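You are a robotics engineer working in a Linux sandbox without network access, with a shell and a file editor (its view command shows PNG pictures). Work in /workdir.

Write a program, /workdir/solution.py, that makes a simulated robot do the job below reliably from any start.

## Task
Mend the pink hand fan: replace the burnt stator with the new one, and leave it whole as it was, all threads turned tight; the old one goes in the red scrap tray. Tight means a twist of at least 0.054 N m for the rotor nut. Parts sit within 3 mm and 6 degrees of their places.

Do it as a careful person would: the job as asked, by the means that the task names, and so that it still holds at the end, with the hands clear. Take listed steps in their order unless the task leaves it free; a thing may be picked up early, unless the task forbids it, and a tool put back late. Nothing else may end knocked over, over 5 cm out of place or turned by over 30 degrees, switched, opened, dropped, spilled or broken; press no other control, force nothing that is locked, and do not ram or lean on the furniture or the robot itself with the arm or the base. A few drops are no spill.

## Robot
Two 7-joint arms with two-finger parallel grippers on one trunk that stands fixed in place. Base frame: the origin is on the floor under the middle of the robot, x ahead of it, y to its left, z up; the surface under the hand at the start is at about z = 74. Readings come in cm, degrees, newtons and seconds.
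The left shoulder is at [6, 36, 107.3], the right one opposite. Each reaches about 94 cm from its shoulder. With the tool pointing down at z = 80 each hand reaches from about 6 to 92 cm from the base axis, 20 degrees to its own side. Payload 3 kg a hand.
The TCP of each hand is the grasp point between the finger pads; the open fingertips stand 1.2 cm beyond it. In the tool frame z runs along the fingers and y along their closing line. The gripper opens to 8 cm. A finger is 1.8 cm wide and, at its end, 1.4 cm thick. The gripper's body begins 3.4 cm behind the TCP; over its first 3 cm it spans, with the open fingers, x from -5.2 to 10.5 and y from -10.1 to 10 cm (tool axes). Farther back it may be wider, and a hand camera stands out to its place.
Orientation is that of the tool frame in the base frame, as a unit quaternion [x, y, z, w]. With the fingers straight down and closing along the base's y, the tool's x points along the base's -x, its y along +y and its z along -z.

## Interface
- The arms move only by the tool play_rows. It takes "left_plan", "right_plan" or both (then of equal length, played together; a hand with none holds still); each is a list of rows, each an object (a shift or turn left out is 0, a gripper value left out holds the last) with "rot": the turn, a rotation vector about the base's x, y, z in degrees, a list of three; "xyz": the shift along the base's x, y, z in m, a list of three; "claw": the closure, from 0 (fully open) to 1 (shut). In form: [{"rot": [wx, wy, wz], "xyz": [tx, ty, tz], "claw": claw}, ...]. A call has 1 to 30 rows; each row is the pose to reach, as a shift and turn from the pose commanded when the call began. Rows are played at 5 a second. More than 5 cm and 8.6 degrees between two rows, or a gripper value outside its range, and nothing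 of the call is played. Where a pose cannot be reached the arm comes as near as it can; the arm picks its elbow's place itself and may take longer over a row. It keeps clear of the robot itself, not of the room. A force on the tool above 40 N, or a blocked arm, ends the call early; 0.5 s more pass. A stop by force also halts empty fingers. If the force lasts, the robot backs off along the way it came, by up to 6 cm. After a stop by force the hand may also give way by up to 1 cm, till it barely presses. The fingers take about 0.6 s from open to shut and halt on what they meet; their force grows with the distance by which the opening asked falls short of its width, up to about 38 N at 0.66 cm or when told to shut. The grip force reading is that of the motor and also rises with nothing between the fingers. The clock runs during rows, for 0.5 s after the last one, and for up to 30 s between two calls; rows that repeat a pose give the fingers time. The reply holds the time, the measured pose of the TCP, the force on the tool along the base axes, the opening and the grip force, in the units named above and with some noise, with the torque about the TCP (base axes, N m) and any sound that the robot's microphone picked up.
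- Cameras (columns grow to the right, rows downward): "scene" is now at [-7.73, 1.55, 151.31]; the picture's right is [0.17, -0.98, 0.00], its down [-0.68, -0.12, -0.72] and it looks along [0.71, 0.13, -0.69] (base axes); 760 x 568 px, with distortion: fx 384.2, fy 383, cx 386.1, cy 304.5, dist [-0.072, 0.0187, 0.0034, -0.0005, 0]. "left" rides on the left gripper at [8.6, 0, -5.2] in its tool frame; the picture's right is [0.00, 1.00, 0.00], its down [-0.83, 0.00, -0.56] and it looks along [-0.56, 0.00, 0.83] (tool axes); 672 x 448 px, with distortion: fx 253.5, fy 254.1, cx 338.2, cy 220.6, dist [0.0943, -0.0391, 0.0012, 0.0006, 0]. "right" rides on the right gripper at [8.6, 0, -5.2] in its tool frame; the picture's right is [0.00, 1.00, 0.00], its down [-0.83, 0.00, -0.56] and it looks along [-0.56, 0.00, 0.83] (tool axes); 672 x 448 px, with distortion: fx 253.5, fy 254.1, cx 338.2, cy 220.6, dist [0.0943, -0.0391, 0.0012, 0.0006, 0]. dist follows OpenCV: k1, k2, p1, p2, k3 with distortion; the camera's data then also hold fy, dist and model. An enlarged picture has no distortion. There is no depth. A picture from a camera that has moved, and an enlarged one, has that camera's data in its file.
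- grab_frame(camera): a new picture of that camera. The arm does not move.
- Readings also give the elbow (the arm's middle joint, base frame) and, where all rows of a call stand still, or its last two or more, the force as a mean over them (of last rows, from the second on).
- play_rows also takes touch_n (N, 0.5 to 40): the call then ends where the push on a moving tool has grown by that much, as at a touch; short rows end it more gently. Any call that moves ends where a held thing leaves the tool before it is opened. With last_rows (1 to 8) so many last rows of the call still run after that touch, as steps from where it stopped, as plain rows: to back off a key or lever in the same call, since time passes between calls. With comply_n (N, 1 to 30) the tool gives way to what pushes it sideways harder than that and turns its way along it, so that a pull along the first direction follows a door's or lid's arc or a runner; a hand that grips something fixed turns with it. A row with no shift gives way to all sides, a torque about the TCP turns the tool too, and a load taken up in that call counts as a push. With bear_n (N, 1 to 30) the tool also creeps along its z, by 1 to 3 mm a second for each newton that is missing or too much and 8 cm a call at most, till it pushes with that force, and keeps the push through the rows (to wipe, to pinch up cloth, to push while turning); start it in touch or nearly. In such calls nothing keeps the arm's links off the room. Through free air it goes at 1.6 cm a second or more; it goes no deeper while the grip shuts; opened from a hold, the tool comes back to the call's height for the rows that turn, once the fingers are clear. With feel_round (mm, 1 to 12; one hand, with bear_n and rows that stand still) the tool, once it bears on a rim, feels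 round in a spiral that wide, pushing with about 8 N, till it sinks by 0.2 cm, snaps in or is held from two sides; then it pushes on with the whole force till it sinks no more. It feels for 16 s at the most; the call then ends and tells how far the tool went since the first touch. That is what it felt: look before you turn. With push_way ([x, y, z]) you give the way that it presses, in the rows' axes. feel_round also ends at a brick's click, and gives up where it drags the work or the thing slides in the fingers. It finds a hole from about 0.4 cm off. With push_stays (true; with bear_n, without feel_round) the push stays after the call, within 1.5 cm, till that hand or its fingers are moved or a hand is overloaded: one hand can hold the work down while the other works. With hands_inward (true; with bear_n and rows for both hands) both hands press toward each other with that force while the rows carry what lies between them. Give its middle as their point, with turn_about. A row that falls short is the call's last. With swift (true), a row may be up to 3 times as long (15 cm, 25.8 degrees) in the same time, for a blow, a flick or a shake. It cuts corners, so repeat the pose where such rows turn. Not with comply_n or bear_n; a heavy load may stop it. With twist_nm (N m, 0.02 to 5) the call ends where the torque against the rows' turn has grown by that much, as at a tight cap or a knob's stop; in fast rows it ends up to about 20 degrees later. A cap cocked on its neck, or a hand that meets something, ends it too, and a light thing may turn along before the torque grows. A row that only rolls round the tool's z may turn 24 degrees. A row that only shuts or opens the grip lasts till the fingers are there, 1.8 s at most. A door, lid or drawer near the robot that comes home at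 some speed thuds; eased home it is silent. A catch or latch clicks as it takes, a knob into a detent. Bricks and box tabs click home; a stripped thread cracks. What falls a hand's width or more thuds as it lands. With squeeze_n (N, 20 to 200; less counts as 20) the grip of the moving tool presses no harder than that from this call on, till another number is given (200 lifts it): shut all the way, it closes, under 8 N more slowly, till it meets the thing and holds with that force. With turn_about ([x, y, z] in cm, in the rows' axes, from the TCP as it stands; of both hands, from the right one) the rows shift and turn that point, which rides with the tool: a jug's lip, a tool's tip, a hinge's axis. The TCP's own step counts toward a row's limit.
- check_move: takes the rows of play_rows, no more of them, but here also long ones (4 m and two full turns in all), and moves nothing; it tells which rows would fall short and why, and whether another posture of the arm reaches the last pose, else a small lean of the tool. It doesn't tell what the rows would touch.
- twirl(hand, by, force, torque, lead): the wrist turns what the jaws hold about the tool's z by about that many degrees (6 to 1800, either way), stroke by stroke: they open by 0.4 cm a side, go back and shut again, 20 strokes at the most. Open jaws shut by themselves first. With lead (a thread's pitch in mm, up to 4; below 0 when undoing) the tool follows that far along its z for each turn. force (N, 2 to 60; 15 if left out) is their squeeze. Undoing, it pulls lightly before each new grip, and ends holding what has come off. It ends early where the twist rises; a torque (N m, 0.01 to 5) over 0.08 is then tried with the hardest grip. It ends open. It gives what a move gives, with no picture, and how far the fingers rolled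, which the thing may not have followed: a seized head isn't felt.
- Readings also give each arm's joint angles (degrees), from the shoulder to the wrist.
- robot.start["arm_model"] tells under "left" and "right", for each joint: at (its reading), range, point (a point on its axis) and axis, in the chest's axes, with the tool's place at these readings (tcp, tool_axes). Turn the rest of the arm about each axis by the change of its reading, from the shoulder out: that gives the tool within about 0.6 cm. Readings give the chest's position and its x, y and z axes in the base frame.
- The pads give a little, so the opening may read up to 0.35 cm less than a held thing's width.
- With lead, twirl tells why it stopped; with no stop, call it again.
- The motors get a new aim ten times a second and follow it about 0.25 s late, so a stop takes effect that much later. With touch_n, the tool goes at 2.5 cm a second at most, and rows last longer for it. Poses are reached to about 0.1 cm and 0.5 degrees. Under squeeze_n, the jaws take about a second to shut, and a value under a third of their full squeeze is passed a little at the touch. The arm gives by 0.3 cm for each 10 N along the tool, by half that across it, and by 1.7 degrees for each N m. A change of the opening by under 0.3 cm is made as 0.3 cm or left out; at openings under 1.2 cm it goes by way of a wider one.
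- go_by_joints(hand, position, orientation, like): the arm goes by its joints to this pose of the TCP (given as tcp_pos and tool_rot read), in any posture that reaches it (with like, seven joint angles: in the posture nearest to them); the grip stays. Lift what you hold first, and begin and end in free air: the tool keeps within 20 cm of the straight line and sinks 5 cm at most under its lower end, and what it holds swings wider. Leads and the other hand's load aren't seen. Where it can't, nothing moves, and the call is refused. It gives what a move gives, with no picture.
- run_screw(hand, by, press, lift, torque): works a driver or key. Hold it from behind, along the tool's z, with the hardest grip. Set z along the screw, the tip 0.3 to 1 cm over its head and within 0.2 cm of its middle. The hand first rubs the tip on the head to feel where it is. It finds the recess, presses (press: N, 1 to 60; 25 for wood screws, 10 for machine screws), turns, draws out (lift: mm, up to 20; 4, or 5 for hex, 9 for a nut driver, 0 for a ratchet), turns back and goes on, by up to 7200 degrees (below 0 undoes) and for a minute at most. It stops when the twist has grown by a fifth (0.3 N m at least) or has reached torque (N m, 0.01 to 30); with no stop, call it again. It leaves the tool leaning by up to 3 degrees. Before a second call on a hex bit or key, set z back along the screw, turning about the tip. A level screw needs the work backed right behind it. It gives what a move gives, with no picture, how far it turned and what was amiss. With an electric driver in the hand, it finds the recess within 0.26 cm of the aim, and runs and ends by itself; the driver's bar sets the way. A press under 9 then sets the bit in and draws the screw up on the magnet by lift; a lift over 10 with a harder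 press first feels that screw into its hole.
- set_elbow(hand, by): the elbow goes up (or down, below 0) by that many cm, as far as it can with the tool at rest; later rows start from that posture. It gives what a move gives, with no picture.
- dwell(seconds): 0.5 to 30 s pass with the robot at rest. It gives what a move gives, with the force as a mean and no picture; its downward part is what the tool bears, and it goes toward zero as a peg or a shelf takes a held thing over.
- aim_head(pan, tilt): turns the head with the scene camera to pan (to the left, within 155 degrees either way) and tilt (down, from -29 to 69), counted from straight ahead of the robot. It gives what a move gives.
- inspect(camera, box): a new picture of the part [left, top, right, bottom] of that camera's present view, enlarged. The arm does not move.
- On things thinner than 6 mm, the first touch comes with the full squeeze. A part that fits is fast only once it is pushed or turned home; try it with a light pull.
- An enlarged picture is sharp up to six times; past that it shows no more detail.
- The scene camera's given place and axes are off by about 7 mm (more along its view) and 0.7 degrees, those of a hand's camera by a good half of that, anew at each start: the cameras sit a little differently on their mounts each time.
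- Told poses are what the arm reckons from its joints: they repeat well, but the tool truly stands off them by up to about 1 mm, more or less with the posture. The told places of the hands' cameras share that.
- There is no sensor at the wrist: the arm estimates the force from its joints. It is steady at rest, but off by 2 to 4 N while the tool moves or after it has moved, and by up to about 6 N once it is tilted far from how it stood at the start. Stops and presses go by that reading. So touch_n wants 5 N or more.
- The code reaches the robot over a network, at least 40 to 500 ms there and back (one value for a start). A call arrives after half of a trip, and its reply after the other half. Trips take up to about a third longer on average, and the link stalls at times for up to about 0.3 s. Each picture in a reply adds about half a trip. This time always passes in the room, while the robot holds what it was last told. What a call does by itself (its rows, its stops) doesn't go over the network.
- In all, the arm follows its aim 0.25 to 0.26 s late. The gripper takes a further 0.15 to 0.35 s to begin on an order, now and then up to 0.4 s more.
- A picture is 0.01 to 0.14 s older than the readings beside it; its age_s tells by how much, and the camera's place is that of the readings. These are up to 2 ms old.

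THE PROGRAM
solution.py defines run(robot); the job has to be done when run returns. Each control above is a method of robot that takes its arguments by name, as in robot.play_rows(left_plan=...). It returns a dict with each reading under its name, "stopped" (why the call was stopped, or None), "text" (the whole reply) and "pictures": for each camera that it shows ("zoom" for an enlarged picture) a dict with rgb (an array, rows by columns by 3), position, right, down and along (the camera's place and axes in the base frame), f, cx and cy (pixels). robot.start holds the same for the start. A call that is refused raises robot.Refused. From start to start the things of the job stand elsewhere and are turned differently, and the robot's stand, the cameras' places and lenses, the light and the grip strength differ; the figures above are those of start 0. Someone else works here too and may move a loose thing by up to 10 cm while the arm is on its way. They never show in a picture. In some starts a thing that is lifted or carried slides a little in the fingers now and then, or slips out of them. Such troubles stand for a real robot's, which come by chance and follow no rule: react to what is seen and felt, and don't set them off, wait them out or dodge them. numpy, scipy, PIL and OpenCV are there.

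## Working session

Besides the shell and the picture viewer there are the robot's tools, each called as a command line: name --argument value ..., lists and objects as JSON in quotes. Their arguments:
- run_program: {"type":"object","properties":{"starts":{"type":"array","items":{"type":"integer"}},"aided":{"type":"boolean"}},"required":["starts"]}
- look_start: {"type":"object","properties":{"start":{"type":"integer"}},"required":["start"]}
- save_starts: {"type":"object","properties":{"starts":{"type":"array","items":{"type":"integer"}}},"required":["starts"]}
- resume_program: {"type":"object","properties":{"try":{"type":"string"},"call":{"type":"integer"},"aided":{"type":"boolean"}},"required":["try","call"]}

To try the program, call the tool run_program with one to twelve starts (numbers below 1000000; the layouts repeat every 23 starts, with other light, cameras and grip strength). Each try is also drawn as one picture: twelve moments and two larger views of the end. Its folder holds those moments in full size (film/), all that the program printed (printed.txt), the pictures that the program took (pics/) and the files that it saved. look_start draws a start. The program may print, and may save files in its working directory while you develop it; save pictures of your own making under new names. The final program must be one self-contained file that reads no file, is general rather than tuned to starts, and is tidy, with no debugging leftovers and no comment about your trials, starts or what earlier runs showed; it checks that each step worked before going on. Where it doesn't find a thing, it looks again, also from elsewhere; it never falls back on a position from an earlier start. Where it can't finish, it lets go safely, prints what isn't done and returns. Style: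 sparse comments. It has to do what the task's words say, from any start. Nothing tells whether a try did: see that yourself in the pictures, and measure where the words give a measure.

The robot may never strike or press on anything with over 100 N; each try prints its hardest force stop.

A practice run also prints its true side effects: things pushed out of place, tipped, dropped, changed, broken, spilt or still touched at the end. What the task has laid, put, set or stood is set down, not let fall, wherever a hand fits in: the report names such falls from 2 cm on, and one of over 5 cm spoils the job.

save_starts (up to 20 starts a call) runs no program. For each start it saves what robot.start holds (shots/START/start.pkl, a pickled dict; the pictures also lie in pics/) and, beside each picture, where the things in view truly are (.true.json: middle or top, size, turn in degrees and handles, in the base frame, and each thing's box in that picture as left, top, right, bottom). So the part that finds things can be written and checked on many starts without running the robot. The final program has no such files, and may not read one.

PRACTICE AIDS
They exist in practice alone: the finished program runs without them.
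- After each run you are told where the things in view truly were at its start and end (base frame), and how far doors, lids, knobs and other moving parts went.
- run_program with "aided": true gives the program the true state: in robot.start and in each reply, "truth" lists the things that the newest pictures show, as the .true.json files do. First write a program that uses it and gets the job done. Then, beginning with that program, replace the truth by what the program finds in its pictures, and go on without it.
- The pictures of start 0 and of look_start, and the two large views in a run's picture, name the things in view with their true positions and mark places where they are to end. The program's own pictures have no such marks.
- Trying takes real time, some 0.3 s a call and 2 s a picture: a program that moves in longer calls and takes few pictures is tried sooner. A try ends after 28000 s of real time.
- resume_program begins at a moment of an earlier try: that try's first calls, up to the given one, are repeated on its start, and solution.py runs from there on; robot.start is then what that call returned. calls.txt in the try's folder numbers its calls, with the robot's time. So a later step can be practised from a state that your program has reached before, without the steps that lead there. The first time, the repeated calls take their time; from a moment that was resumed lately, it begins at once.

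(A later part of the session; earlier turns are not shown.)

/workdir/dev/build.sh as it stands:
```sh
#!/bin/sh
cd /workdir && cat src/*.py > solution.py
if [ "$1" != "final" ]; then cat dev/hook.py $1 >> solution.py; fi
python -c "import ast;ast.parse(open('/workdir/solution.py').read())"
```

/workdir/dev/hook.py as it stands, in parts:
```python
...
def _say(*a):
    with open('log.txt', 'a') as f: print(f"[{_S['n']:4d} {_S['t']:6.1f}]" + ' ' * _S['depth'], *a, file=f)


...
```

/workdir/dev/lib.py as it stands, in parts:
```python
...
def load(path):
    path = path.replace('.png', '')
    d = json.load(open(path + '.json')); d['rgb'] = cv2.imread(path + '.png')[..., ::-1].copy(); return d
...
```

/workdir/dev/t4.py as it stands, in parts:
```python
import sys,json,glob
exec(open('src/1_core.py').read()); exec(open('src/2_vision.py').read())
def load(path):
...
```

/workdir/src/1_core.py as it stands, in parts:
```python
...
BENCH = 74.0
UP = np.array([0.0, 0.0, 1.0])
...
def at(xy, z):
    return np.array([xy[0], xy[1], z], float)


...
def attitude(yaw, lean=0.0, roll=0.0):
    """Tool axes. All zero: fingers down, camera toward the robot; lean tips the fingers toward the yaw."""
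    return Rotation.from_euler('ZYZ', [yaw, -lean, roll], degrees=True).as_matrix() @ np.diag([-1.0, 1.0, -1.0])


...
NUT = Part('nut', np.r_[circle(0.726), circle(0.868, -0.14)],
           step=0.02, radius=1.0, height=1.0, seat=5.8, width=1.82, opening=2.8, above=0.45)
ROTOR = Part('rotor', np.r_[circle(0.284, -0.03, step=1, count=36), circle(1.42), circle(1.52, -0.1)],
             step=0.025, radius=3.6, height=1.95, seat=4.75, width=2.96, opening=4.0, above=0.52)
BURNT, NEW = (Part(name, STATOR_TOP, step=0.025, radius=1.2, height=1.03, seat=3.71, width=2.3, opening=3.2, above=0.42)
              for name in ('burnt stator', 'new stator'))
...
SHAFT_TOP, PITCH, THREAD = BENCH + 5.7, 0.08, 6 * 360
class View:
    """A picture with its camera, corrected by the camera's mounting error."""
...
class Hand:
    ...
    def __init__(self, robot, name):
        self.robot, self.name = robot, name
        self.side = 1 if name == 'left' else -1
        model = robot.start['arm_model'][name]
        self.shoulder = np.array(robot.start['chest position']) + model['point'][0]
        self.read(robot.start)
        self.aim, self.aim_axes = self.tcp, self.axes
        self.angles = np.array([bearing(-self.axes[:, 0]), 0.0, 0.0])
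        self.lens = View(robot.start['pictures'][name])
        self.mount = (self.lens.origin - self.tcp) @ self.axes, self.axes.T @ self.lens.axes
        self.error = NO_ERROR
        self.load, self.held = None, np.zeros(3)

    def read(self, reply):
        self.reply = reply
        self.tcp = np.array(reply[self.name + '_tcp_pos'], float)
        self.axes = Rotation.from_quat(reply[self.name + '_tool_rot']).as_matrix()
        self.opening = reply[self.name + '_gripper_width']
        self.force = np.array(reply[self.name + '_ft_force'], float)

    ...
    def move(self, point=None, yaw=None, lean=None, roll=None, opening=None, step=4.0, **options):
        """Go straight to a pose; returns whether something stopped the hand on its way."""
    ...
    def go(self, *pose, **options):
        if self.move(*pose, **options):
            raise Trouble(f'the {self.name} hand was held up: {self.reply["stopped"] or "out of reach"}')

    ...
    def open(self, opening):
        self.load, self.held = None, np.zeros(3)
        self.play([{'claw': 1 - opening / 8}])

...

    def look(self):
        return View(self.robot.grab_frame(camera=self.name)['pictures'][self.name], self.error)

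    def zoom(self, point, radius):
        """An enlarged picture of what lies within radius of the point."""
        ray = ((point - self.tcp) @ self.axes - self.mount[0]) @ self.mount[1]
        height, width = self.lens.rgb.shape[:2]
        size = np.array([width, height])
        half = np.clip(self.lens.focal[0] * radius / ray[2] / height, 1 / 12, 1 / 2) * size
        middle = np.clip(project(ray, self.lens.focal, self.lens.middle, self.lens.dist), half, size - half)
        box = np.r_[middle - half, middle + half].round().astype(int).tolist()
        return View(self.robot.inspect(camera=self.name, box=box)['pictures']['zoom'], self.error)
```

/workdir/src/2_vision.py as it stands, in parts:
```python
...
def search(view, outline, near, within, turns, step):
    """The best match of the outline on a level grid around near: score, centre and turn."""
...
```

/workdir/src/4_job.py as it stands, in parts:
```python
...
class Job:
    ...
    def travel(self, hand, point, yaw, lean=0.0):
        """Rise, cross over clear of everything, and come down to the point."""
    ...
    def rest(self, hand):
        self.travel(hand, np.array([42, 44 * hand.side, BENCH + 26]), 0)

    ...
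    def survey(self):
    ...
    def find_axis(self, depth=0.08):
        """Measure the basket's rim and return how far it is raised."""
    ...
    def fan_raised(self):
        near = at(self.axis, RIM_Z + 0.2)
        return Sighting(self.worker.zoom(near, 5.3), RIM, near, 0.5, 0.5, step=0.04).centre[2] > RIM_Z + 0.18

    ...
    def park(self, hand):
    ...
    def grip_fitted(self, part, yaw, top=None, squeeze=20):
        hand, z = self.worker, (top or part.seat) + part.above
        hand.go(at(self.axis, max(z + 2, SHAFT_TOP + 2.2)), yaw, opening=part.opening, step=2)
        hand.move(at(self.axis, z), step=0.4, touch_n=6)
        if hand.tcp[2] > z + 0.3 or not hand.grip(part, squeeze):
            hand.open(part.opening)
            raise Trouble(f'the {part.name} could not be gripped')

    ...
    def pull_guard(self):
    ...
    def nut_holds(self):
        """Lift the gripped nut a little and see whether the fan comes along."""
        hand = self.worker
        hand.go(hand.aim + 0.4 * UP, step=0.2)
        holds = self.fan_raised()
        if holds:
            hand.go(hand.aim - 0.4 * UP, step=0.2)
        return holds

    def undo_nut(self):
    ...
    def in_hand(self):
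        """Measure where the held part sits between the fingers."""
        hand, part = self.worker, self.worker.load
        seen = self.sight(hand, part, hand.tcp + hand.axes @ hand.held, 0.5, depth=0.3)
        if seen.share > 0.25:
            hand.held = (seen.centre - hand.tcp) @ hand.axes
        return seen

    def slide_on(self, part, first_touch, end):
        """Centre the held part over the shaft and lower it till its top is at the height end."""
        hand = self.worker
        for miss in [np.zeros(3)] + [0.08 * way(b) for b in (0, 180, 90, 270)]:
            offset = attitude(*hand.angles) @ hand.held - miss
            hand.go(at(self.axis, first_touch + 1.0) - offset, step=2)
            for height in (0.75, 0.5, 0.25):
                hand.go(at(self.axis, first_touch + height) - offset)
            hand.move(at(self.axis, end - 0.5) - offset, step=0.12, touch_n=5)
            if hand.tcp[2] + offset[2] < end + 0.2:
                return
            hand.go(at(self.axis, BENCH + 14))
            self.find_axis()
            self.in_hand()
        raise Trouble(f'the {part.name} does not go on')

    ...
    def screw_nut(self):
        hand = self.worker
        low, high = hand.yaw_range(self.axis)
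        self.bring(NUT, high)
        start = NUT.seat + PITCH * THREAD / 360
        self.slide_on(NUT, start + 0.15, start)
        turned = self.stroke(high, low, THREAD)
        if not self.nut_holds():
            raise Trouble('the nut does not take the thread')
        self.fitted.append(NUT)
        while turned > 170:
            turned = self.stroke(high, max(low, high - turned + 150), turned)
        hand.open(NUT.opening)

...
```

```bash
cd /workdir && python - <<'EOF'
p='src/1_core.py'; s=open(p).read()
s=s.replace("radius=1.0, height=1.0, seat=5.8,","radius=1.0, height=1.0, seat=5.92,")
s=s.replace("self.mount = (self.lens.origin - self.tcp) @ self.axes, self.axes.T @ self.lens.axes","self.mount = (self.lens.origin - self.tcp) @ self.axes, self.axes.T @ self.lens.told")
s=s.replace('''    def look(self):
        return View(self.robot.grab_frame(camera=self.name)['pictures'][self.name], self.error)
''','''    def view(self, picture):
        """The picture also tells where the hand has come to rest."""
        view = View(picture, self.error)
        self.axes = view.told @ self.mount[1].T
        self.tcp = picture['position'] - self.axes @ self.mount[0]
        return view

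    def look(self):
        return self.view(self.robot.grab_frame(camera=self.name)['pictures'][self.name])
''')
s=s.replace("return View(self.robot.inspect(camera=self.name, box=box)['pictures']['zoom'], self.error)","return self.view(self.robot.inspect(camera=self.name, box=box)['pictures']['zoom'])")
open(p,'w').write(s)
p='src/4_job.py'; s=open(p).read()
s=s.replace('''        hand.go(hand.aim + 0.4 * UP, step=0.2)
        holds = self.fan_raised()
        if holds:
            hand.go(hand.aim - 0.4 * UP, step=0.2)''','''        hand.go(hand.aim + 0.55 * UP, step=0.2)
        holds = self.fan_raised()
        if holds:
            hand.go(hand.aim - 0.55 * UP, step=0.2)''')
s=s.replace("self.slide_on(NUT, start + 0.15, start)","self.slide_on(NUT, start + 0.3, start)")
s=s.replace('''            hand.go(at(self.axis, BENCH + 14))
            self.find_axis()
            self.in_hand()''','''            if part is NUT and self.nut_holds():
                return
            hand.go(at(self.axis, BENCH + 14))
            self.find_axis()
            self.in_hand()''')
open(p,'w').write(s)
EOF
dev/build.sh; python - <<'EOF'
import json,glob
d=json.load(open('/workdir/start0/pics/000_left.json')); print(d)
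print(open(glob.glob('/workdir/runs/027_start1/pics/170_zoom.json')[0]).read())
EOF
```

```text
{'position': [36.96, 39.17, 108.08], 'right': [0.0037, 1.0, 0.0024], 'down': [0.8282, -0.0044, 0.5604], 'along': [0.5604, 0.0, -0.8282], 'f': 253.5, 'cx': 338.2, 'cy': 220.6, 'fy': 254.1, 'dist': [0.0943, -0.0391, 0.0012, 0.0006, 0], 'model': 'radial', 'age_s': 0.031}
{"position": [60.4, 5.96, 93.14], "right": [-0.0065, 1.0, -0.0043], "down": [0.8269, 0.0079, 0.5624], "along": [0.5624, 0.0, -0.827], "f": 709.4, "cx": 332.6, "cy": 263.8, "age_s": 0.039}
```

run_program --starts '[100,101,102,103,104,105,106,107,108,109,110,111]' --aided true

```text
start 100: the program ran to its end; ended at 473 s after 286 calls; force stops 0; side effects: none; picture: runs/028_start100/film.png
truly, at the start (base frame, cm): new stator middle [53.2, 16.2, 74.6], turned -8.0 degrees; white rotor middle [64.2, 6.0, 77.8], turned -90.0 degrees; front guard middle [64.0, 6.0, 79.6], turned -90.0 degrees; rework scrap top [62.0, -19.0, 74.4], turned -90.0 degrees; red scrap tray middle [62.0, -19.0, 75.5], turned -90.0 degrees; pink hand fan middle [59.8, 6.0, 77.2], turned -90.0 degrees; spare part peg middle [58.0, 23.0, 74.6], turned -90.0 degrees
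truly, at the end (base frame, cm): white rotor middle [64.2, 5.8, 77.8], turned -92.0 degrees; rotor nut middle [64.1, 5.8, 79.4], turned 72.0 degrees; front guard middle [64.1, 5.8, 79.6], turned -90.0 degrees; burnt stator middle [61.8, -19.1, 74.9], turned -90.0 degrees; rework scrap top [62.0, -19.0, 74.4], turned -90.0 degrees; pink hand fan middle [59.9, 5.9, 77.2], turned -91.0 degrees; spare part peg middle [58.0, 23.0, 74.6], turned -90.0 degrees; leaflet middle [90.2, 5.6, 87.3], turned -102.0 degrees; red scrap tray middle [62.0, -19.0, 75.5], turned -90.0 degrees
EXC Trouble the left hand was held up: out of reach ['mend', 'snap_guard', 'check_seated', 'go']

start 101: the program ran to its end; ended at 493 s after 307 calls; force stops 0; side effects: none; picture: runs/028_start101/film.png
truly, at the start (base frame, cm): new stator middle [78.4, 33.8, 74.6], turned -160.0 degrees; white rotor middle [74.2, 16.0, 77.8], turned -90.0 degrees; front guard middle [74.0, 16.0, 79.6], turned -90.0 degrees; rework scrap top [72.0, -9.0, 74.4], turned -90.0 degrees; spare part peg middle [68.0, 33.0, 74.6], turned -90.0 degrees; red scrap tray middle [72.0, -9.0, 75.5], turned -90.0 degrees; pink hand fan middle [69.9, 16.0, 77.2], turned -90.0 degrees
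truly, at the end (base frame, cm): white rotor middle [74.4, 15.9, 77.8], turned -92.0 degrees; rotor nut middle [74.2, 15.9, 79.4], turned 102.0 degrees; front guard middle [74.2, 15.9, 79.7], turned -89.0 degrees; burnt stator middle [72.1, -8.2, 74.9], turned -90.0 degrees; rework scrap top [72.0, -9.0, 74.4], turned -90.0 degrees; pink hand fan middle [70.0, 16.0, 77.2], turned -91.0 degrees; spare part peg middle [68.0, 33.0, 74.6], turned -90.0 degrees; leaflet middle [98.6, 19.8, 87.3], turned -86.0 degrees; red scrap tray middle [72.0, -9.0, 75.5], turned -90.0 degrees
EXC Trouble the left hand was held up: out of reach ['mend', 'snap_guard', 'check_seated', 'go']

start 102: the program ran to its end; ended at 558 s after 298 calls; force stops 0; side effects: none; picture: runs/028_start102/film.png
truly, at the start (base frame, cm): new stator middle [83.9, 28.3, 74.6], turned -64.0 degrees; white rotor middle [79.2, 16.0, 77.8], turned -90.0 degrees; front guard middle [79.0, 16.0, 79.6], turned -90.0 degrees; rework scrap top [77.0, -9.0, 74.4], turned -90.0 degrees; red scrap tray middle [77.0, -9.0, 75.5], turned -90.0 degrees; pink hand fan middle [74.9, 16.0, 77.2], turned -90.0 degrees; spare part peg middle [73.0, 33.0, 74.6], turned -90.0 degrees
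truly, at the end (base frame, cm): white rotor middle [79.3, 15.8, 77.8], turned -91.0 degrees; rotor nut middle [79.1, 15.8, 79.4], turned 70.0 degrees; front guard middle [79.1, 15.8, 79.7], turned -83.0 degrees; burnt stator middle [75.8, -8.9, 74.9], turned -88.0 degrees; rework scrap top [77.0, -9.0, 74.4], turned -90.0 degrees; pink hand fan middle [74.9, 15.9, 77.2], turned -91.0 degrees; spare part peg middle [73.0, 33.0, 74.6], turned -90.0 degrees; leaflet middle [102.4, 23.3, 87.3], turned -93.0 degrees; red scrap tray middle [77.0, -9.0, 75.5], turned -90.0 degrees
EXC Trouble the left hand was held up: out of reach ['mend', 'snap_guard', 'check_seated', 'go']

start 103: the program ran to its end; ended at 504 s after 293 calls; force stops 0; side effects: none; picture: runs/028_start103/film.png
truly, at the start (base frame, cm): new stator middle [70.6, 25.5, 74.6], turned -59.0 degrees; white rotor middle [69.2, 1.0, 77.8], turned -90.0 degrees; front guard middle [69.0, 1.0, 79.6], turned -90.0 degrees; rework scrap top [67.0, -24.0, 74.4], turned -90.0 degrees; red scrap tray middle [67.0, -24.0, 75.5], turned -90.0 degrees; spare part peg middle [63.0, 18.0, 74.6], turned -90.0 degrees; pink hand fan middle [64.8, 1.0, 77.2], turned -90.0 degrees; leaflet middle [91.6, -10.6, 87.3], turned -82.0 degrees
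truly, at the end (base frame, cm): white rotor middle [69.0, 0.9, 77.8], turned -85.0 degrees; rotor nut middle [68.8, 0.9, 79.4], turned 96.0 degrees; front guard middle [68.8, 0.9, 79.6], turned -92.0 degrees; burnt stator middle [67.2, -22.2, 74.9], turned -148.0 degrees; rework scrap top [67.0, -24.0, 74.4], turned -90.0 degrees; pink hand fan middle [64.7, 1.0, 77.2], turned -90.0 degrees; spare part peg middle [63.0, 18.0, 74.6], turned -90.0 degrees; leaflet middle [91.6, -10.6, 87.3], turned -82.0 degrees; red scrap tray middle [67.0, -24.0, 75.5], turned -90.0 degrees
EXC Trouble the left hand was held up: out of reach ['mend', 'snap_guard', 'check_seated', 'go']

start 104: the program ran to its end; ended at 556 s after 333 calls; force stops 0; side effects: none; picture: runs/028_start104/film.png
truly, at the start (base frame, cm): new stator middle [82.4, 27.4, 74.6], turned 87.0 degrees; white rotor middle [79.2, 16.0, 77.8], turned -90.0 degrees; front guard middle [79.0, 16.0, 79.6], turned -90.0 degrees; rework scrap top [77.0, -9.0, 74.4], turned -90.0 degrees; red scrap tray middle [77.0, -9.0, 75.5], turned -90.0 degrees; pink hand fan middle [74.8, 16.0, 77.2], turned -90.0 degrees; spare part peg middle [73.0, 33.0, 74.6], turned -90.0 degrees
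truly, at the end (base frame, cm): new stator middle [79.2, 16.0, 77.2], turned 28.0 degrees; white rotor middle [79.4, 15.9, 77.8], turned -87.0 degrees; rotor nut middle [79.2, 16.0, 79.4], turned 92.0 degrees; front guard middle [79.2, 16.0, 79.7], turned -91.0 degrees; burnt stator middle [76.9, -9.0, 74.9], turned -100.0 degrees; rework scrap top [77.0, -9.0, 74.4], turned -90.0 degrees; pink hand fan middle [75.0, 16.0, 77.2], turned -91.0 degrees; spare part peg middle [73.0, 33.0, 74.6], turned -90.0 degrees; leaflet middle [100.8, 15.0, 87.3], turned -88.0 degrees; red scrap tray middle [77.0, -9.0, 75.5], turned -90.0 degrees
EXC Trouble the left hand was held up: out of reach ['mend', 'snap_guard', 'check_seated', 'go']

start 105: the program ran to its end; ended at 307 s after 160 calls; force stops 0; side effects: none; picture: runs/028_start105/film.png
truly, at the start (base frame, cm): new stator middle [73.1, 13.3, 74.6], turned -169.0 degrees; white rotor middle [64.2, 16.0, 77.8], turned -90.0 degrees; front guard middle [64.0, 16.0, 79.6], turned -90.0 degrees; rework scrap top [62.0, -9.0, 74.4], turned -90.0 degrees; spare part peg middle [58.0, 33.0, 74.6], turned -90.0 degrees; pink hand fan middle [59.9, 16.0, 77.2], turned -90.0 degrees; red scrap tray middle [62.0, -9.0, 75.5], turned -90.0 degrees
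truly, at the end (base frame, cm): new stator middle [64.0, 16.0, 77.2], turned -149.0 degrees; white rotor middle [63.6, 41.3, 75.0], turned -92.0 degrees; rotor nut middle [49.9, 28.0, 74.5], turned 9.0 degrees; front guard middle [69.8, 32.0, 75.0], turned 90.0 degrees; burnt stator middle [62.0, -8.9, 74.9], turned -89.0 degrees; rework scrap top [62.0, -9.0, 74.4], turned -90.0 degrees; spare part peg middle [58.0, 33.0, 74.6], turned -90.0 degrees; pink hand fan middle [59.8, 16.0, 77.2], turned -90.0 degrees; leaflet middle [87.6, 21.5, 87.3], turned -93.0 degrees
EXC Slipped the rotor slipped out of the fingers ['mend', 'fit', 'bring', 'travel', 'go', 'move', 'play']

start 106: the program ran to its end; ended at 544 s after 307 calls; force stops 0; side effects: none; picture: runs/028_start106/film.png
truly, at the start (base frame, cm): new stator middle [42.6, -0.5, 74.6], turned 147.0 degrees; white rotor middle [64.2, -4.0, 77.8], turned -90.0 degrees; front guard middle [64.0, -4.0, 79.6], turned -90.0 degrees; rework scrap top [62.0, -29.0, 74.4], turned -90.0 degrees; red scrap tray middle [62.0, -29.0, 75.5], turned -90.0 degrees; spare part peg middle [58.0, 13.0, 74.6], turned -90.0 degrees; pink hand fan middle [59.8, -4.0, 77.2], turned -90.0 degrees
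truly, at the end (base frame, cm): new stator middle [64.1, -3.8, 77.2], turned 152.0 degrees; white rotor middle [64.3, -3.9, 77.8], turned -89.0 degrees; rotor nut middle [64.1, -3.8, 79.4], turned 85.0 degrees; front guard middle [64.1, -3.8, 79.6], turned -90.0 degrees; burnt stator middle [62.2, -29.0, 74.9], turned -89.0 degrees; rework scrap top [62.0, -29.0, 74.4], turned -90.0 degrees; pink hand fan middle [59.9, -3.9, 77.2], turned -89.0 degrees; spare part peg middle [58.0, 13.0, 74.6], turned -90.0 degrees; leaflet middle [86.3, 3.2, 87.3], turned -102.0 degrees; red scrap tray middle [62.0, -29.0, 75.5], turned -90.0 degrees
EXC Trouble the right hand was held up: out of reach ['mend', 'snap_guard', 'check_seated', 'go']

start 107: the program ran to its end; ended at 527 s after 290 calls; force stops 0; side effects: none; picture: runs/028_start107/film.png
truly, at the start (base frame, cm): new stator middle [78.2, 30.0, 74.6], turned 135.0 degrees; white rotor middle [69.2, 16.0, 77.8], turned -90.0 degrees; front guard middle [69.0, 16.0, 79.6], turned -90.0 degrees; rework scrap top [67.0, -9.0, 74.4], turned -90.0 degrees; red scrap tray middle [67.0, -9.0, 75.5], turned -90.0 degrees; spare part peg middle [63.0, 33.0, 74.6], turned -90.0 degrees; pink hand fan middle [64.9, 16.0, 77.2], turned -90.0 degrees
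truly, at the end (base frame, cm): new stator middle [69.0, 15.8, 77.2], turned 149.0 degrees; white rotor middle [69.3, 15.8, 77.8], turned -92.0 degrees; rotor nut middle [69.1, 15.8, 79.4], turned 86.0 degrees; front guard middle [69.1, 15.8, 79.7], turned -90.0 degrees; burnt stator middle [66.9, -9.1, 74.9], turned -90.0 degrees; rework scrap top [67.0, -9.0, 74.4], turned -90.0 degrees; pink hand fan middle [64.9, 15.9, 77.2], turned -91.0 degrees; spare part peg middle [63.0, 33.0, 74.6], turned -90.0 degrees; leaflet middle [94.5, 12.4, 87.3], turned -90.0 degrees; red scrap tray middle [67.0, -9.0, 75.5], turned -90.0 degrees
EXC Trouble the left hand was held up: out of reach ['mend', 'snap_guard', 'check_seated', 'go']

start 108: the program ran to its end; ended at 277 s after 144 calls; force stops 0; side effects: none; picture: runs/028_start108/film.png
truly, at the start (base frame, cm): new stator middle [63.9, 25.8, 74.6], turned -20.0 degrees; white rotor middle [69.2, 1.0, 77.8], turned -90.0 degrees; front guard middle [69.0, 1.0, 79.6], turned -90.0 degrees; rework scrap top [67.0, -24.0, 74.4], turned -90.0 degrees; red scrap tray middle [67.0, -24.0, 75.5], turned -90.0 degrees; pink hand fan middle [64.8, 1.0, 77.2], turned -90.0 degrees; spare part peg middle [63.0, 18.0, 74.6], turned -90.0 degrees; leaflet middle [94.1, -7.0, 87.3], turned -98.0 degrees
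truly, at the end (base frame, cm): new stator middle [72.9, 25.9, 74.6], turned -14.0 degrees; white rotor middle [53.3, 20.9, 75.0], turned -90.0 degrees; rotor nut middle [55.1, 13.0, 74.5], turned 21.0 degrees; front guard middle [75.1, 17.0, 75.0], turned 90.0 degrees; burnt stator middle [66.9, -22.1, 74.9], turned -164.0 degrees; rework scrap top [67.1, -24.0, 74.4], turned -90.0 degrees; spare part peg middle [63.0, 18.0, 74.6], turned -90.0 degrees; pink hand fan middle [64.9, 0.9, 77.2], turned -90.0 degrees; leaflet middle [94.1, -7.0, 87.3], turned -98.0 degrees; red scrap tray middle [67.1, -24.0, 75.5], turned -90.0 degrees
EXC Slipped the new stator slipped out of the fingers ['mend', 'fit', 'bring', 'fetch', 'pick', 'go', 'move', 'play']

start 109: the program ran to its end; ended at 604 s after 329 calls; force stops 0; side effects: none; picture: runs/028_start109/film.png
truly, at the start (base frame, cm): new stator middle [68.4, 23.0, 74.6], turned -20.0 degrees; white rotor middle [74.2, -4.0, 77.8], turned -90.0 degrees; front guard middle [74.0, -4.0, 79.6], turned -90.0 degrees; rework scrap top [72.0, -29.0, 74.4], turned -90.0 degrees; spare part peg middle [68.0, 13.0, 74.6], turned -90.0 degrees; pink hand fan middle [69.8, -4.0, 77.2], turned -90.0 degrees; red scrap tray middle [72.0, -29.0, 75.5], turned -90.0 degrees
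truly, at the end (base frame, cm): new stator middle [74.2, -4.0, 77.2], turned -31.0 degrees; white rotor middle [74.4, -4.0, 77.8], turned -90.0 degrees; rotor nut middle [74.2, -4.0, 79.4], turned 77.0 degrees; front guard middle [74.1, -4.0, 79.7], turned -90.0 degrees; burnt stator middle [71.9, -28.9, 74.9], turned -90.0 degrees; rework scrap top [72.0, -29.0, 74.4], turned -90.0 degrees; pink hand fan middle [70.0, -4.0, 77.2], turned -90.0 degrees; spare part peg middle [68.0, 13.0, 74.6], turned -90.0 degrees; leaflet middle [99.4, 1.7, 87.3], turned -100.0 degrees; red scrap tray middle [72.0, -29.0, 75.5], turned -90.0 degrees
EXC Trouble the right hand was held up: out of reach ['mend', 'snap_guard', 'check_seated', 'go']

start 110: the program ran to its end; ended at 575 s after 331 calls; force stops 0; side effects: none; picture: runs/028_start110/film.png
truly, at the start (base frame, cm): new stator middle [53.3, 16.6, 74.6], turned 30.0 degrees; white rotor middle [79.2, 11.0, 77.8], turned -90.0 degrees; front guard middle [79.0, 11.0, 79.6], turned -90.0 degrees; rework scrap top [77.0, -14.0, 74.4], turned -90.0 degrees; red scrap tray middle [77.0, -14.0, 75.5], turned -90.0 degrees; pink hand fan middle [74.8, 11.0, 77.2], turned -90.0 degrees; spare part peg middle [73.0, 28.0, 74.6], turned -90.0 degrees
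truly, at the end (base frame, cm): white rotor middle [79.3, 11.0, 77.8], turned -88.0 degrees; rotor nut middle [79.1, 11.0, 79.4], turned 89.0 degrees; front guard middle [79.1, 11.0, 79.7], turned -90.0 degrees; burnt stator middle [76.4, -14.1, 74.9], turned -110.0 degrees; rework scrap top [77.0, -14.0, 74.4], turned -90.0 degrees; pink hand fan middle [75.0, 11.0, 77.2], turned -90.0 degrees; spare part peg middle [73.0, 28.0, 74.6], turned -90.0 degrees; leaflet middle [102.1, 21.5, 87.3], turned -103.0 degrees; red scrap tray middle [77.0, -14.0, 75.5], turned -90.0 degrees
EXC Trouble the left hand was held up: out of reach ['mend', 'snap_guard', 'check_seated', 'go']

start 111: the program ran to its end; ended at 507 s after 300 calls; force stops 0; side effects: none; picture: runs/028_start111/film.png
truly, at the start (base frame, cm): new stator middle [60.3, 21.0, 74.6], turned -3.0 degrees; white rotor middle [74.2, 6.0, 77.8], turned -90.0 degrees; front guard middle [74.0, 6.0, 79.6], turned -90.0 degrees; rework scrap top [72.0, -19.0, 74.4], turned -90.0 degrees; red scrap tray middle [72.0, -19.0, 75.5], turned -90.0 degrees; spare part peg middle [68.0, 23.0, 74.6], turned -90.0 degrees; pink hand fan middle [69.8, 6.0, 77.2], turned -90.0 degrees
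truly, at the end (base frame, cm): new stator middle [74.0, 5.8, 77.2], turned -35.0 degrees; white rotor middle [74.2, 5.8, 77.8], turned -91.0 degrees; rotor nut middle [74.0, 5.8, 79.4], turned 62.0 degrees; front guard middle [74.0, 5.8, 79.6], turned -95.0 degrees; burnt stator middle [71.3, -19.0, 74.9], turned -121.0 degrees; rework scrap top [72.0, -19.0, 74.4], turned -90.0 degrees; pink hand fan middle [69.9, 5.9, 77.2], turned -91.0 degrees; spare part peg middle [68.0, 23.0, 74.6], turned -90.0 degrees; leaflet middle [99.0, 10.5, 87.3], turned -107.0 degrees; red scrap tray middle [72.0, -19.0, 75.5], turned -90.0 degrees
EXC Trouble the left hand was held up: out of reach ['mend', 'snap_guard', 'check_seated', 'go']
```

```bash
cd /workdir; cat > dev/lg.sh <<'EOF'
#!/bin/sh
# lg.sh folder from-regex [to-regex]
sed -n "/$2/,/${3:-Traceback}/p" /workdir/runs/$1/log.txt | sed -e 's/ stopped in row/ r/; s/ (left hand): touch//; s/ (right hand): touch//; s/ score [0-9.]*//; s/^\[ *\([0-9]*\) *\([0-9]*\)[.0-9]*\]/\1 \2/' | sed 's/  */ /g' | grep -v "= bring\|= pick True" | cut -c1-230
EOF
chmod +x dev/lg.sh; dev/lg.sh 028_start105 "fit rotor" | head -12; echo; dev/lg.sh 028_start108 "fit new" | head -22; echo; dev/lg.sh 028_start101 "snap_guard" | head -14; for s in 100 101 102 103 104 106 107 109 110 111; do echo $s $(grep -c "= in_hand" runs/028_start$s/log.txt) $(grep "= in_hand" runs/028_start$s/log.txt | sed 's/.*held//') $(grep -o "heard: [a-z, ]*" runs/028_start$s/log.txt | sed 's/heard://' | tr '\n' ' '); done
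```

```text
150 292 fit rotor 80.50
150 292 bring rotor 0.13
150 292 fetch rotor
150 292 pick left rotor 0.13 0
155 298 = sight <[63.86 42.07 75.92] share 0.81> rotor true [64.1 42. 76. ] yaw -90.0 tilt 0
160 307 ! r 5 (left hand): the held thing left the tool [63.87, 42.1, 85.7] [0.2, -0.1, -0.9]
160 307 raised Slipped the rotor slipped out of the fingers
160 307 raised Slipped the rotor slipped out of the fingers
160 307 raised Slipped the rotor slipped out of the fingers
160 307 Traceback (most recent call last):

126 252 fit new stator 80.73
126 252 bring new stator -0.03
126 252 fetch new stator
126 252 pick left new stator -0.03 0
131 260 = sight <[63.21 26.15 75.03] share 0.00-0.01> new stator true [72.9 26. 75.15] yaw -12.0 tilt 0
131 260 seek new stator
134 264 inspect_lump new stator [73.06 25.93 75.03]
136 266 = sight <[72.85 25.98 75.03] share 0.83> new stator true [72.9 26. 75.15] yaw -12.0 tilt 0
136 266 = inspect_lump True 
136 266 = pick False 
136 266 pick left new stator -0.03 0
140 270 = sight <[72.9 26.02 75.05] share 0.66> new stator true [72.9 26. 75.15] yaw -12.0 tilt 0
144 276 ! r 2 (left hand): the held thing left the tool [72.91, 26.02, 76.91] [-1.6, 0.6, -0.3]
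144 276 raised Slipped the new stator slipped out of the fingers
144 276 raised Slipped the new stator slipped out of the fingers
144 276 raised Slipped the new stator slipped out of the fingers
144 276 raised Slipped the new stator slipped out of the fingers
144 276 raised Slipped the new stator slipped out of the fingers
144 276 Traceback (most recent call last):

279 449 snap_guard
279 449 bring guard -180.12
279 449 fetch guard
279 449 pick left guard -0.12 0
284 459 = sight <[55.28 32.63 75.9 ] share 0.24> guard true [56.2 38.3 76. ] yaw 90.0 tilt 0
284 459 seek guard
287 462 inspect_lump guard [55.99 40.57 75.9 ]
289 463 = sight <[56.22 40.57 75.91] share 0.91> guard true [56.2 40.6 76. ] yaw 91.0 tilt 0
289 463 = inspect_lump True 
289 463 = pick False 
289 463 pick left guard -0.12 0
293 466 = sight <[56.21 40.59 75.92] share 0.91> guard true [56.2 40.6 76. ] yaw 91.0 tilt 0
300 479 = find_axis [74.02 15.86 79. ] true [69.8 16. 79.6] yaw -91.0 tilt 0
301 479 = sight <[74.15 15.83 87.61] share 0.49> guard true [74.1 15.9 87.6] yaw -89.0 tilt 0
100 4 [-0.05 0. 0.37] [0.01 0.01 0.54] [-0.02 0.01 0.51] [0.04 0. 0.44] pop snap
101 4 [-0.02 0.01 0.34] [-0.01 0.01 0.49] [-0.05 0.02 0.4 ] [0.01 0.01 0.39] pop
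102 5 [-0. -0.05 0.47] [-0.03 -0.05 0.58] [-0.04 -0.05 0.58] [-0.02 -0.05 0.49] [ 0.04 -0.06 0.52] pop
103 4 [-0.03 0.03 0.36] [-0.02 0.03 0.47] [-0.04 0.02 0.41] [0.01 0.02 0.44] pop snap
104 8 [ 0.01 -0.03 0.32] [ 0. -0.03 0.33] [-0.12 -0.02 0.39] [ 0.06 -0.03 0.45] [ 0.06 -0.03 0.46] [ 0.06 -0.03 0.45] [ 0.09 -0.02 0.39] [ 0.05 -0.03 0.46] pop
106 6 [0.03 0.08 0.39] [0.08 0.07 0.5 ] [0.07 0.07 0.51] [0.07 0.07 0.51] [-0.01 0.07 0.46] [0.03 0.07 0.47] pop snap
107 4 [-0.02 -0. 0.36] [-0.02 -0.01 0.49] [-0.09 -0. 0.49] [-0.01 -0.01 0.54] pop
109 4 [-0.07 0.04 0.46] [-0.02 0.04 0.52] [-0.06 0.04 0.46] [0.01 0.04 0.44] pop
110 4 [ 0.04 -0. 0.43] [-0.13 -0.01 0.58] [-0.12 -0. 0.5 ] [-0.02 -0. 0.5 ] pop
111 4 [ 0.02 -0.05 0.35] [-0.05 -0.05 0.49] [-0.1 -0.05 0.46] [ 0.03 -0.06 0.55] pop snap
```

```bash
cd /workdir && for s in 102 104 106; do echo "== $s"; dev/lg.sh 028_start$s "fit new" "screw_nut" | grep -E "in_hand|find_axis|slide_on|!" | sed 's/true .* yaw/yaw/; s/share.*held/held/' | tr '\n' '|' ; echo; done; dev/lg.sh 028_start101 "snap_guard" | tail -9;  dev/lg.sh 028_start100 "snap_guard" | tail -8
```

```text
== 102
138 274 = find_axis [78.85 15.82 78.91] yaw -90.0 tilt 0|139 274 = in_hand <[78.9 15.74 87.52] held [-0. -0.05 0.47]|140 275 slide_on new stator 80.73 77.71|146 287 ! r 16 [78.9, 15.86, 78.14] [-0.3, 0.8, 2.0]|146 287 = slide_on tcp [78.9 15.86 78.14] f [-0.3 0.8 2. ]|162 311 = find_axis [78.87 15.83 78.93] yaw -90.0 tilt 0|163 311 = in_hand <[78.92 15.78 87.43] held [-0.03 -0.05 0.58]|163 311 slide_on rotor 80.50 78.75|168 320 ! r 17 [78.85, 15.9, 79.6] [-0.2, 2.3, 1.4]|170 321 = find_axis [78.8 15.83 78.95] yaw -90.0 tilt 0|171 321 = in_hand <[78.89 15.78 87.43] held [-0.04 -0.05 0.58]|176 331 ! r 19 [78.83, 15.88, 79.28] [-0.2, 0.0, 2.7]|176 331 =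 slide_on tcp [78.83 15.88 79.28] f [-0.2 0. 2.7]|
== 104
138 260 = find_axis [79.24 15.92 79. ] yaw -90.0 tilt 0|139 260 = in_hand <[79.17 15.89 87.69] held [ 0.01 -0.03 0.32]|140 261 slide_on new stator 80.73 77.71|146 270 ! r 4 [79.26, 15.94, 79.11] [0.9, -0.4, 3.1]|148 271 = find_axis [79.25 15.94 79.04] yaw -90.0 tilt 0|149 271 = in_hand <[79.23 16. 87.67] held [ 0. -0.03 0.33]|155 281 ! r 6 [79.33, 15.9, 79.18] [0.2, 0.2, 0.9]|157 282 = find_axis [79.24 15.95 79.06] yaw -90.0 tilt 0|158 282 = in_hand <[79.31 15.96 87.63] held [-0.12 -0.02 0.39]|164 294 ! r 15 [79.12, 16.0, 78.08] [1.6, -0.8, 3.3]|164 294 = slide_on tcp [79.12 16. 78.08] f [ 1.6 -0.8 3.3]|188 322 = find_axis [79.15 15.91 79.02] yaw -90.0 tilt 0|189 322 = in_hand <[79.18 15.92 87.62] held [ 0.06 -0.03 0.45]|189 322 slide_on rotor 80.50 78.75|194 329 ! r 10 [79.23, 15.9, 80.28] [0.7, -1.1, 2.5]|196 330 = find_axis [79.17 15.93 78.98] yaw -90.0 tilt 0|197 330 = in_hand <[79.12 15.88 87.57] held [ 0.06 -0.03 0.46]|202 337 ! r 6 [79.31, 15.94, 80.92] [0.6, -1.1, 1.8]|204 338 = find_axis [79.23 15.93 79.04] yaw -90.0 tilt 0|205 338 = in_hand <[79.09 15.94 87.52] held [ 0.06 -0.03 0.45]|210 347 ! r 21 [79.25, 15.94, 79.27] [1.9, -0.8, 2.3]|210 347 = slide_on tcp [79.25 15.94 79.27] f [ 1.9 -0.8 2.3]|
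== 106
138 263 = find_axis [63.98 -3.76 78.98] yaw -89.0 tilt 0|139 263 = in_hand <[63.95 -3.71 87.65] held [0.03 0.08 0.39]|140 265 slide_on new stator 80.73 77.71|146 277 ! r 16 [64.04, -3.78, 78.12] [1.4, 0.7, 0.0]|146 277 = slide_on tcp [64.04 -3.78 78.12] f [1.4 0.7 0. ]|162 297 = find_axis [63.96 -3.75 78.97] yaw -89.0 tilt 0|163 297 = in_hand <[63.87 -3.64 87.48] held [0.08 0.07 0.5 ]|163 297 slide_on rotor 80.50 78.75|168 305 ! r 10 [64.09, -3.83, 80.26] [2.3, 0.3, -0.7]|170 306 = find_axis [63.99 -3.75 78.97] yaw -89.0 tilt 0|171 306 = in_hand <[63.84 -3.66 87.47] held [0.07 0.07 0.51]|176 312 ! r 5 [64.17, -3.8, 80.92] [1.0, -1.2, 0.4]|178 314 = find_axis [63.98 -3.75 78.98] yaw -89.0 tilt 0|179 314 = in_hand <[63.8 -3.76 87.5 ] held [0.07 0.07 0.51]|184 323 ! r 21 [64.0, -3.83, 79.25] [2.4, -0.2, 0.9]|184 323 = slide_on tcp [64. -3.83 79.25] f [ 2.4 -0.2 0.9]|
 out = f(self, *a, **k)
 File "solution.py", line 802, in check_seated
 hand.go(at(self.axis, BENCH + 9.5), step=2)
 ~~~~~~~^^^^^^^^^^^^^^^^^^^^^^^^^^^^^^^^^^^^
 File "solution.py", line 193, in go
 raise Trouble(f'the {self.name} hand was held up: {self.reply["stopped"] or "out of reach"}')
<run_path>.Trouble: the left hand was held up: out of reach

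307 492 END
 File "solution.py", line 802, in check_seated
 hand.go(at(self.axis, BENCH + 9.5), step=2)
 ~~~~~~~^^^^^^^^^^^^^^^^^^^^^^^^^^^^^^^^^^^^
 File "solution.py", line 193, in go
 raise Trouble(f'the {self.name} hand was held up: {self.reply["stopped"] or "out of reach"}')
<run_path>.Trouble: the left hand was held up: out of reach

286 472 END
```

```bash
cd /workdir && cat > dev/x1.py <<'EOF'


def experiment(robot):
    job = Job(robot); job.survey(); job.pull_guard(); job.undo_nut()
    hand = job.worker
    for part, first in ((ROTOR, SHAFT_TOP + 0.8), (BURNT, SHAFT_TOP + 1.03)):
        hand.open(6.5)
        job.travel(hand, at(job.axis, BENCH + 14), job.heading)
        job.find_axis(); a0 = job.axis.copy()
        job.grip_fitted(part, job.heading); t0 = hand.tcp.copy()
        job.fitted.remove(part)
        hand.go(at(hand.aim, SHAFT_TOP + part.height + part.above + 0.8), step=0.4)
        hand.go(at(job.axis, BENCH + 14))
        job.find_axis(); job.in_hand()
        off = attitude(*hand.angles) @ hand.held
        _say('REF', part.name, 'axis', a0, 'then', job.axis, 'tcp', t0, 'bias', (t0 + off - a0)[:2], 'top', (t0 + off)[2])
        for d in [(0, 0), (-.06, 0), (.06, 0), (-.12, 0), (.12, 0), (-.18, 0), (.18, 0), (-.24, 0), (-.05, .1), (-.05, -.1), (-.05, .16), (-.05, -.16)]:
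            off = attitude(*hand.angles) @ hand.held; a = job.axis.copy(); miss = np.array([*d, 0])
            hand.go(at(a, first + 1.0) - off + miss, step=2)
            for h in (0.75, 0.5, 0.25): hand.go(at(a, first + h) - off + miss)
            hand.move(at(a, part.seat - 0.5) - off + miss, step=0.12, touch_n=5)
            t = hand.tcp + off
            hand.go(at(hand.aim, first + 1), step=0.4)
            hand.go(at(a, BENCH + 14)); job.find_axis(); job.in_hand()
            _say('TRY', part.name[:5], d, 'got', (t - a)[:2], 'over seat %.2f' % (t[2] - part.seat), 'fan moved', (job.axis - a)[:2], 'held', hand.held)
        if part is ROTOR: job.park(hand)
EOF
dev/build.sh dev/x1.py
```

```text
(no output)
```

run_program --starts '[104,106,100,17]'

```text
start 104: the program ran to its end; ended at 526 s after 351 calls; force stops 0; side effects: rework burnt is still touched; picture: runs/029_start104/film.png
truly, at the start (base frame, cm): new stator middle [82.4, 27.4, 74.6], turned 87.0 degrees; white rotor middle [79.2, 16.0, 77.8], turned -90.0 degrees; front guard middle [79.0, 16.0, 79.6], turned -90.0 degrees; rework scrap top [77.0, -9.0, 74.4], turned -90.0 degrees; red scrap tray middle [77.0, -9.0, 75.5], turned -90.0 degrees; pink hand fan middle [74.8, 16.0, 77.2], turned -90.0 degrees; spare part peg middle [73.0, 33.0, 74.6], turned -90.0 degrees
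truly, at the end (base frame, cm): new stator middle [82.4, 27.4, 74.6], turned 87.0 degrees; white rotor middle [79.4, 42.1, 75.0], turned -90.0 degrees; rotor nut middle [81.2, 34.1, 74.5], turned 27.0 degrees; front guard middle [61.2, 32.0, 75.0], turned 90.0 degrees; burnt stator middle [78.7, 16.0, 87.0], turned -90.0 degrees; rework scrap top [77.0, -9.0, 74.4], turned -90.0 degrees; pink hand fan middle [74.6, 16.0, 77.2], turned -91.0 degrees; leaflet middle [100.8, 15.0, 87.3], turned -88.0 degrees; spare part peg middle [73.0, 33.0, 74.6], turned -90.0 degrees; red scrap tray middle [77.0, -9.0, 75.5], turned -90.0 degrees

start 106: the program ran to its end; ended at 553 s after 351 calls; force stops 0; side effects: rework burnt is still touched; picture: runs/029_start106/film.png
truly, at the start (base frame, cm): new stator middle [42.6, -0.5, 74.6], turned 147.0 degrees; white rotor middle [64.2, -4.0, 77.8], turned -90.0 degrees; front guard middle [64.0, -4.0, 79.6], turned -90.0 degrees; rework scrap top [62.0, -29.0, 74.4], turned -90.0 degrees; red scrap tray middle [62.0, -29.0, 75.5], turned -90.0 degrees; spare part peg middle [58.0, 13.0, 74.6], turned -90.0 degrees; pink hand fan middle [59.8, -4.0, 77.2], turned -90.0 degrees
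truly, at the end (base frame, cm): new stator middle [42.6, -0.5, 74.6], turned 147.0 degrees; white rotor middle [39.9, -10.0, 75.0], turned -89.0 degrees; rotor nut middle [63.7, -16.1, 74.5], turned -171.0 degrees; front guard middle [48.0, -19.9, 75.0], turned 90.0 degrees; burnt stator middle [63.8, -3.9, 87.1], turned -90.0 degrees; rework scrap top [62.0, -29.0, 74.4], turned -90.0 degrees; pink hand fan middle [59.7, -4.1, 77.2], turned -90.0 degrees; spare part peg middle [58.0, 13.0, 74.6], turned -90.0 degrees; leaflet middle [86.3, 3.2, 87.3], turned -102.0 degrees; red scrap tray middle [62.0, -29.0, 75.5], turned -90.0 degrees

start 100: the program ran to its end; ended at 483 s after 350 calls; force stops 0; side effects: rework burnt is still touched; picture: runs/029_start100/film.png
truly, at the start (base frame, cm): new stator middle [53.2, 16.2, 74.6], turned -8.0 degrees; white rotor middle [64.2, 6.0, 77.8], turned -90.0 degrees; front guard middle [64.0, 6.0, 79.6], turned -90.0 degrees; rework scrap top [62.0, -19.0, 74.4], turned -90.0 degrees; red scrap tray middle [62.0, -19.0, 75.5], turned -90.0 degrees; pink hand fan middle [59.8, 6.0, 77.2], turned -90.0 degrees; spare part peg middle [58.0, 23.0, 74.6], turned -90.0 degrees
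truly, at the end (base frame, cm): new stator middle [53.2, 16.2, 74.6], turned -8.0 degrees; white rotor middle [46.0, 19.9, 75.0], turned -90.0 degrees; rotor nut middle [76.1, 13.9, 74.5], turned 24.0 degrees; front guard middle [69.9, 21.9, 75.0], turned 90.0 degrees; burnt stator middle [63.9, 6.1, 87.1], turned -92.0 degrees; rework scrap top [62.0, -19.0, 74.4], turned -90.0 degrees; pink hand fan middle [59.7, 6.0, 77.2], turned -90.0 degrees; spare part peg middle [58.0, 23.0, 74.6], turned -90.0 degrees; leaflet middle [90.2, 5.6, 87.3], turned -102.0 degrees; red scrap tray middle [62.0, -19.0, 75.5], turned -90.0 degrees

start 17: the program ran to its end; ended at 538 s after 350 calls; force stops 0; side effects: rework burnt is still touched; picture: runs/029_start17/film.png
truly, at the start (base frame, cm): new stator middle [68.4, 23.0, 74.6], turned -20.0 degrees; white rotor middle [74.2, -4.0, 77.8], turned -90.0 degrees; front guard middle [74.0, -4.0, 79.6], turned -90.0 degrees; rework scrap top [72.0, -29.0, 74.4], turned -90.0 degrees; red scrap tray middle [72.0, -29.0, 75.5], turned -90.0 degrees; pink hand fan middle [69.8, -4.0, 77.2], turned -90.0 degrees; spare part peg middle [68.0, 13.0, 74.6], turned -90.0 degrees
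truly, at the end (base frame, cm): new stator middle [68.4, 23.0, 74.6], turned -20.0 degrees; white rotor middle [50.0, -8.0, 75.0], turned -83.0 degrees; rotor nut middle [74.1, -15.9, 74.5], turned -174.0 degrees; front guard middle [58.2, -20.0, 75.0], turned 97.0 degrees; burnt stator middle [73.7, -3.9, 87.1], turned -77.0 degrees; rework scrap top [72.0, -29.0, 74.4], turned -90.0 degrees; pink hand fan middle [69.6, -4.0, 77.2], turned -90.0 degrees; spare part peg middle [68.0, 13.0, 74.6], turned -90.0 degrees; leaflet middle [99.4, 1.7, 87.3], turned -100.0 degrees; red scrap tray middle [72.0, -29.0, 75.5], turned -90.0 degrees
```

```bash
cd /workdir && for s in 104 106 100 17; do echo "== $s"; grep -E "REF" runs/029_start$s/log.txt | cut -c14-170; done; python - <<'EOF'
import re,numpy as np
for part in ('rotor','burnt'):
  for s in (104,106,100,17):
    out=[]
    for l in open(f'/workdir/runs/029_start{s}/log.txt'):
        m=re.search(r'TRY (\w+) .*got \[(.*?)\] over seat (\S+) fan moved \[(.*?)\]',l)
        if m and m.group(1)==part:
            g=np.array(m.group(2).split(),float); f=np.array(m.group(4).split(),float); o=float(m.group(3))
            out.append(f"({g[0]*100:.0f},{g[1]*100:.0f}){'ok' if o<0.2 else 'X%.1f'%o}[{f[0]*100:.0f},{f[1]*100:.0f}]")
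    print(part,s,' '.join(out))
EOF
```

```text
== 104
 REF rotor axis [79.13 16.03 79.02] then [79.19 15.93 79.02] tcp [79.12 15.97 79.29] bias [-0.01 -0.08] top 78.82685793759065
 REF burnt stator axis [79.16 16.11 79.05] then [79.11 16.13 79.02] tcp [79.15 16.11 78.18] bias [-0.08 -0.03] top 77.77319133871936
== 106
 REF rotor axis [64.01 -3.83 78.98] then [64.01 -3.76 78.98] tcp [64.05 -3.83 79.29] bias [-0.05  0.06] top 78.76645970250448
 REF burnt stator axis [63.78 -3.98 78.97] then [63.76 -3.98 78.98] tcp [63.78 -4.04 78.16] bias [-0.04  0.01] top 77.74846674482527
== 100
 REF rotor axis [63.96  5.79 78.96] then [63.94  5.88 78.89] tcp [63.97  5.81 79.26] bias [0.09 0.04] top 78.74099632884835
 REF burnt stator axis [63.71  5.99 79.  ] then [63.74  6.04 78.97] tcp [63.7   5.96 78.12] bias [ 0.08 -0.02] top 77.70966525206391
== 17
 REF rotor axis [74.01 -3.88 79.01] then [74.01 -3.83 79.01] tcp [73.99 -3.85 79.29] bias [-0.03 -0.01] top 78.78385721658059
 REF burnt stator axis [73.86 -3.97 79.02] then [73.84 -3.97 79.01] tcp [73.88 -3.97 78.1 ] bias [-0.08 -0.04] top 77.73754095177513
rotor 104 (0,-2)X1.7[2,3] (-7,-3)ok[1,5] (1,2)X1.7[2,-1] (-14,-0)ok[-5,1] (15,-4)X1.8[9,-1] (-18,3)ok[-9,1] (21,-2)X1.9[-1,-1] (-19,-1)X1.7[-6,2] (-2,5)ok[2,8] (-2,-4)ok[-4,-11] (-6,15)ok[1,17] (1,-14)X1.8[5,-4]
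rotor 106 (2,3)X1.1[2,2] (-5,-1)X1.1[4,-2] (7,1)X1.7[-2,0] (-11,1)ok[2,-1] (13,1)X1.8[1,0] (-14,-2)ok[-11,-2] (16,3)X1.7[3,2] (-14,1)X1.6[-13,-3] (0,0)ok[-4,-3] (-3,-7)ok[-6,-12] (4,14)ok[4,11] (-2,-11)ok[-4,-13]
rotor 100 (-1,-1)ok[-11,1] (0,-1)ok[-3,4] (2,-0)ok[-6,8] (-5,-3)X1.6[-6,-4] (11,2)ok[5,1] (-5,0)X1.6[2,-6] (21,-4)X1.7[-2,5] (-23,-4)X1.8[4,-2] (-1,6)ok[-9,4] (5,-7)X1.6[-3,3] (-7,21)X1.8[4,-3] (3,-11)X1.0[2,4]
rotor 17 (4,-1)X1.7[5,2] (-5,-1)ok[3,6] (9,-0)X1.8[-0,-2] (-10,-6)ok[-11,3] (10,1)X1.7[6,-2] (-15,0)X1.6[-8,-4] (22,-4)ok[-5,-3] (-19,4)X1.8[-0,2] (3,2)X1.6[0,-3] (3,-11)ok[-12,-10] (3,8)X1.7[2,2] (-2,-12)ok[3,-6]
burnt 104 (4,0)ok[4,3] (1,-1)ok[-5,-3] (8,-0)ok[5,-0] (-4,-4)ok[-1,-0] (15,-1)X1.2[-1,-2] (-16,-3)ok[-14,1] (21,-1)X1.1[7,-2] (-20,-1)ok[-23,-4] (1,5)ok[-0,-2] (-0,-9)ok[-4,-1] (3,10)ok[6,2] (0,-10)X1.1[-2,-8]
burnt 106 (7,2)ok[7,2] (-4,1)ok[-5,-2] (7,1)X1.0[4,2] (-2,3)X1.0[-7,5] (11,6)ok[0,-1] (-6,-1)X0.3[-3,0] (22,5)ok[12,-4] (-24,-1)ok[-12,1] (-3,8)ok[2,2] (-1,-7)ok[4,-4] (-3,19)ok[1,14] (-6,-12)X1.0[2,-15]
burnt 100 (1,-1)ok[-3,-2] (0,-1)ok[-0,1] (8,-3)ok[-1,2] (-7,-7)X1.0[-6,-5] (20,-7)ok[35,4] (-21,2)ok[-23,4] (19,1)X1.0[0,2] (-29,-2)X2.9[-4,-4] (4,3)X1.0[4,-6] (-3,-7)ok[7,1] (-2,13)X1.0[-0,9] (-1,-13)X1.0[-5,-5]
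burnt 17 (3,4)X1.1[1,4] (-2,4)ok[-4,1] (11,2)X1.0[4,3] (-7,-4)ok[-5,-5] (8,0)ok[16,5] (-16,-3)ok[-16,-7] (20,2)X2.1[7,4] (-18,-5)X1.1[-7,-5] (0,6)X1.0[3,4] (-2,-5)ok[-5,-4] (7,10)X1.1[7,8] (-2,-14)ok[-3,-8]
```

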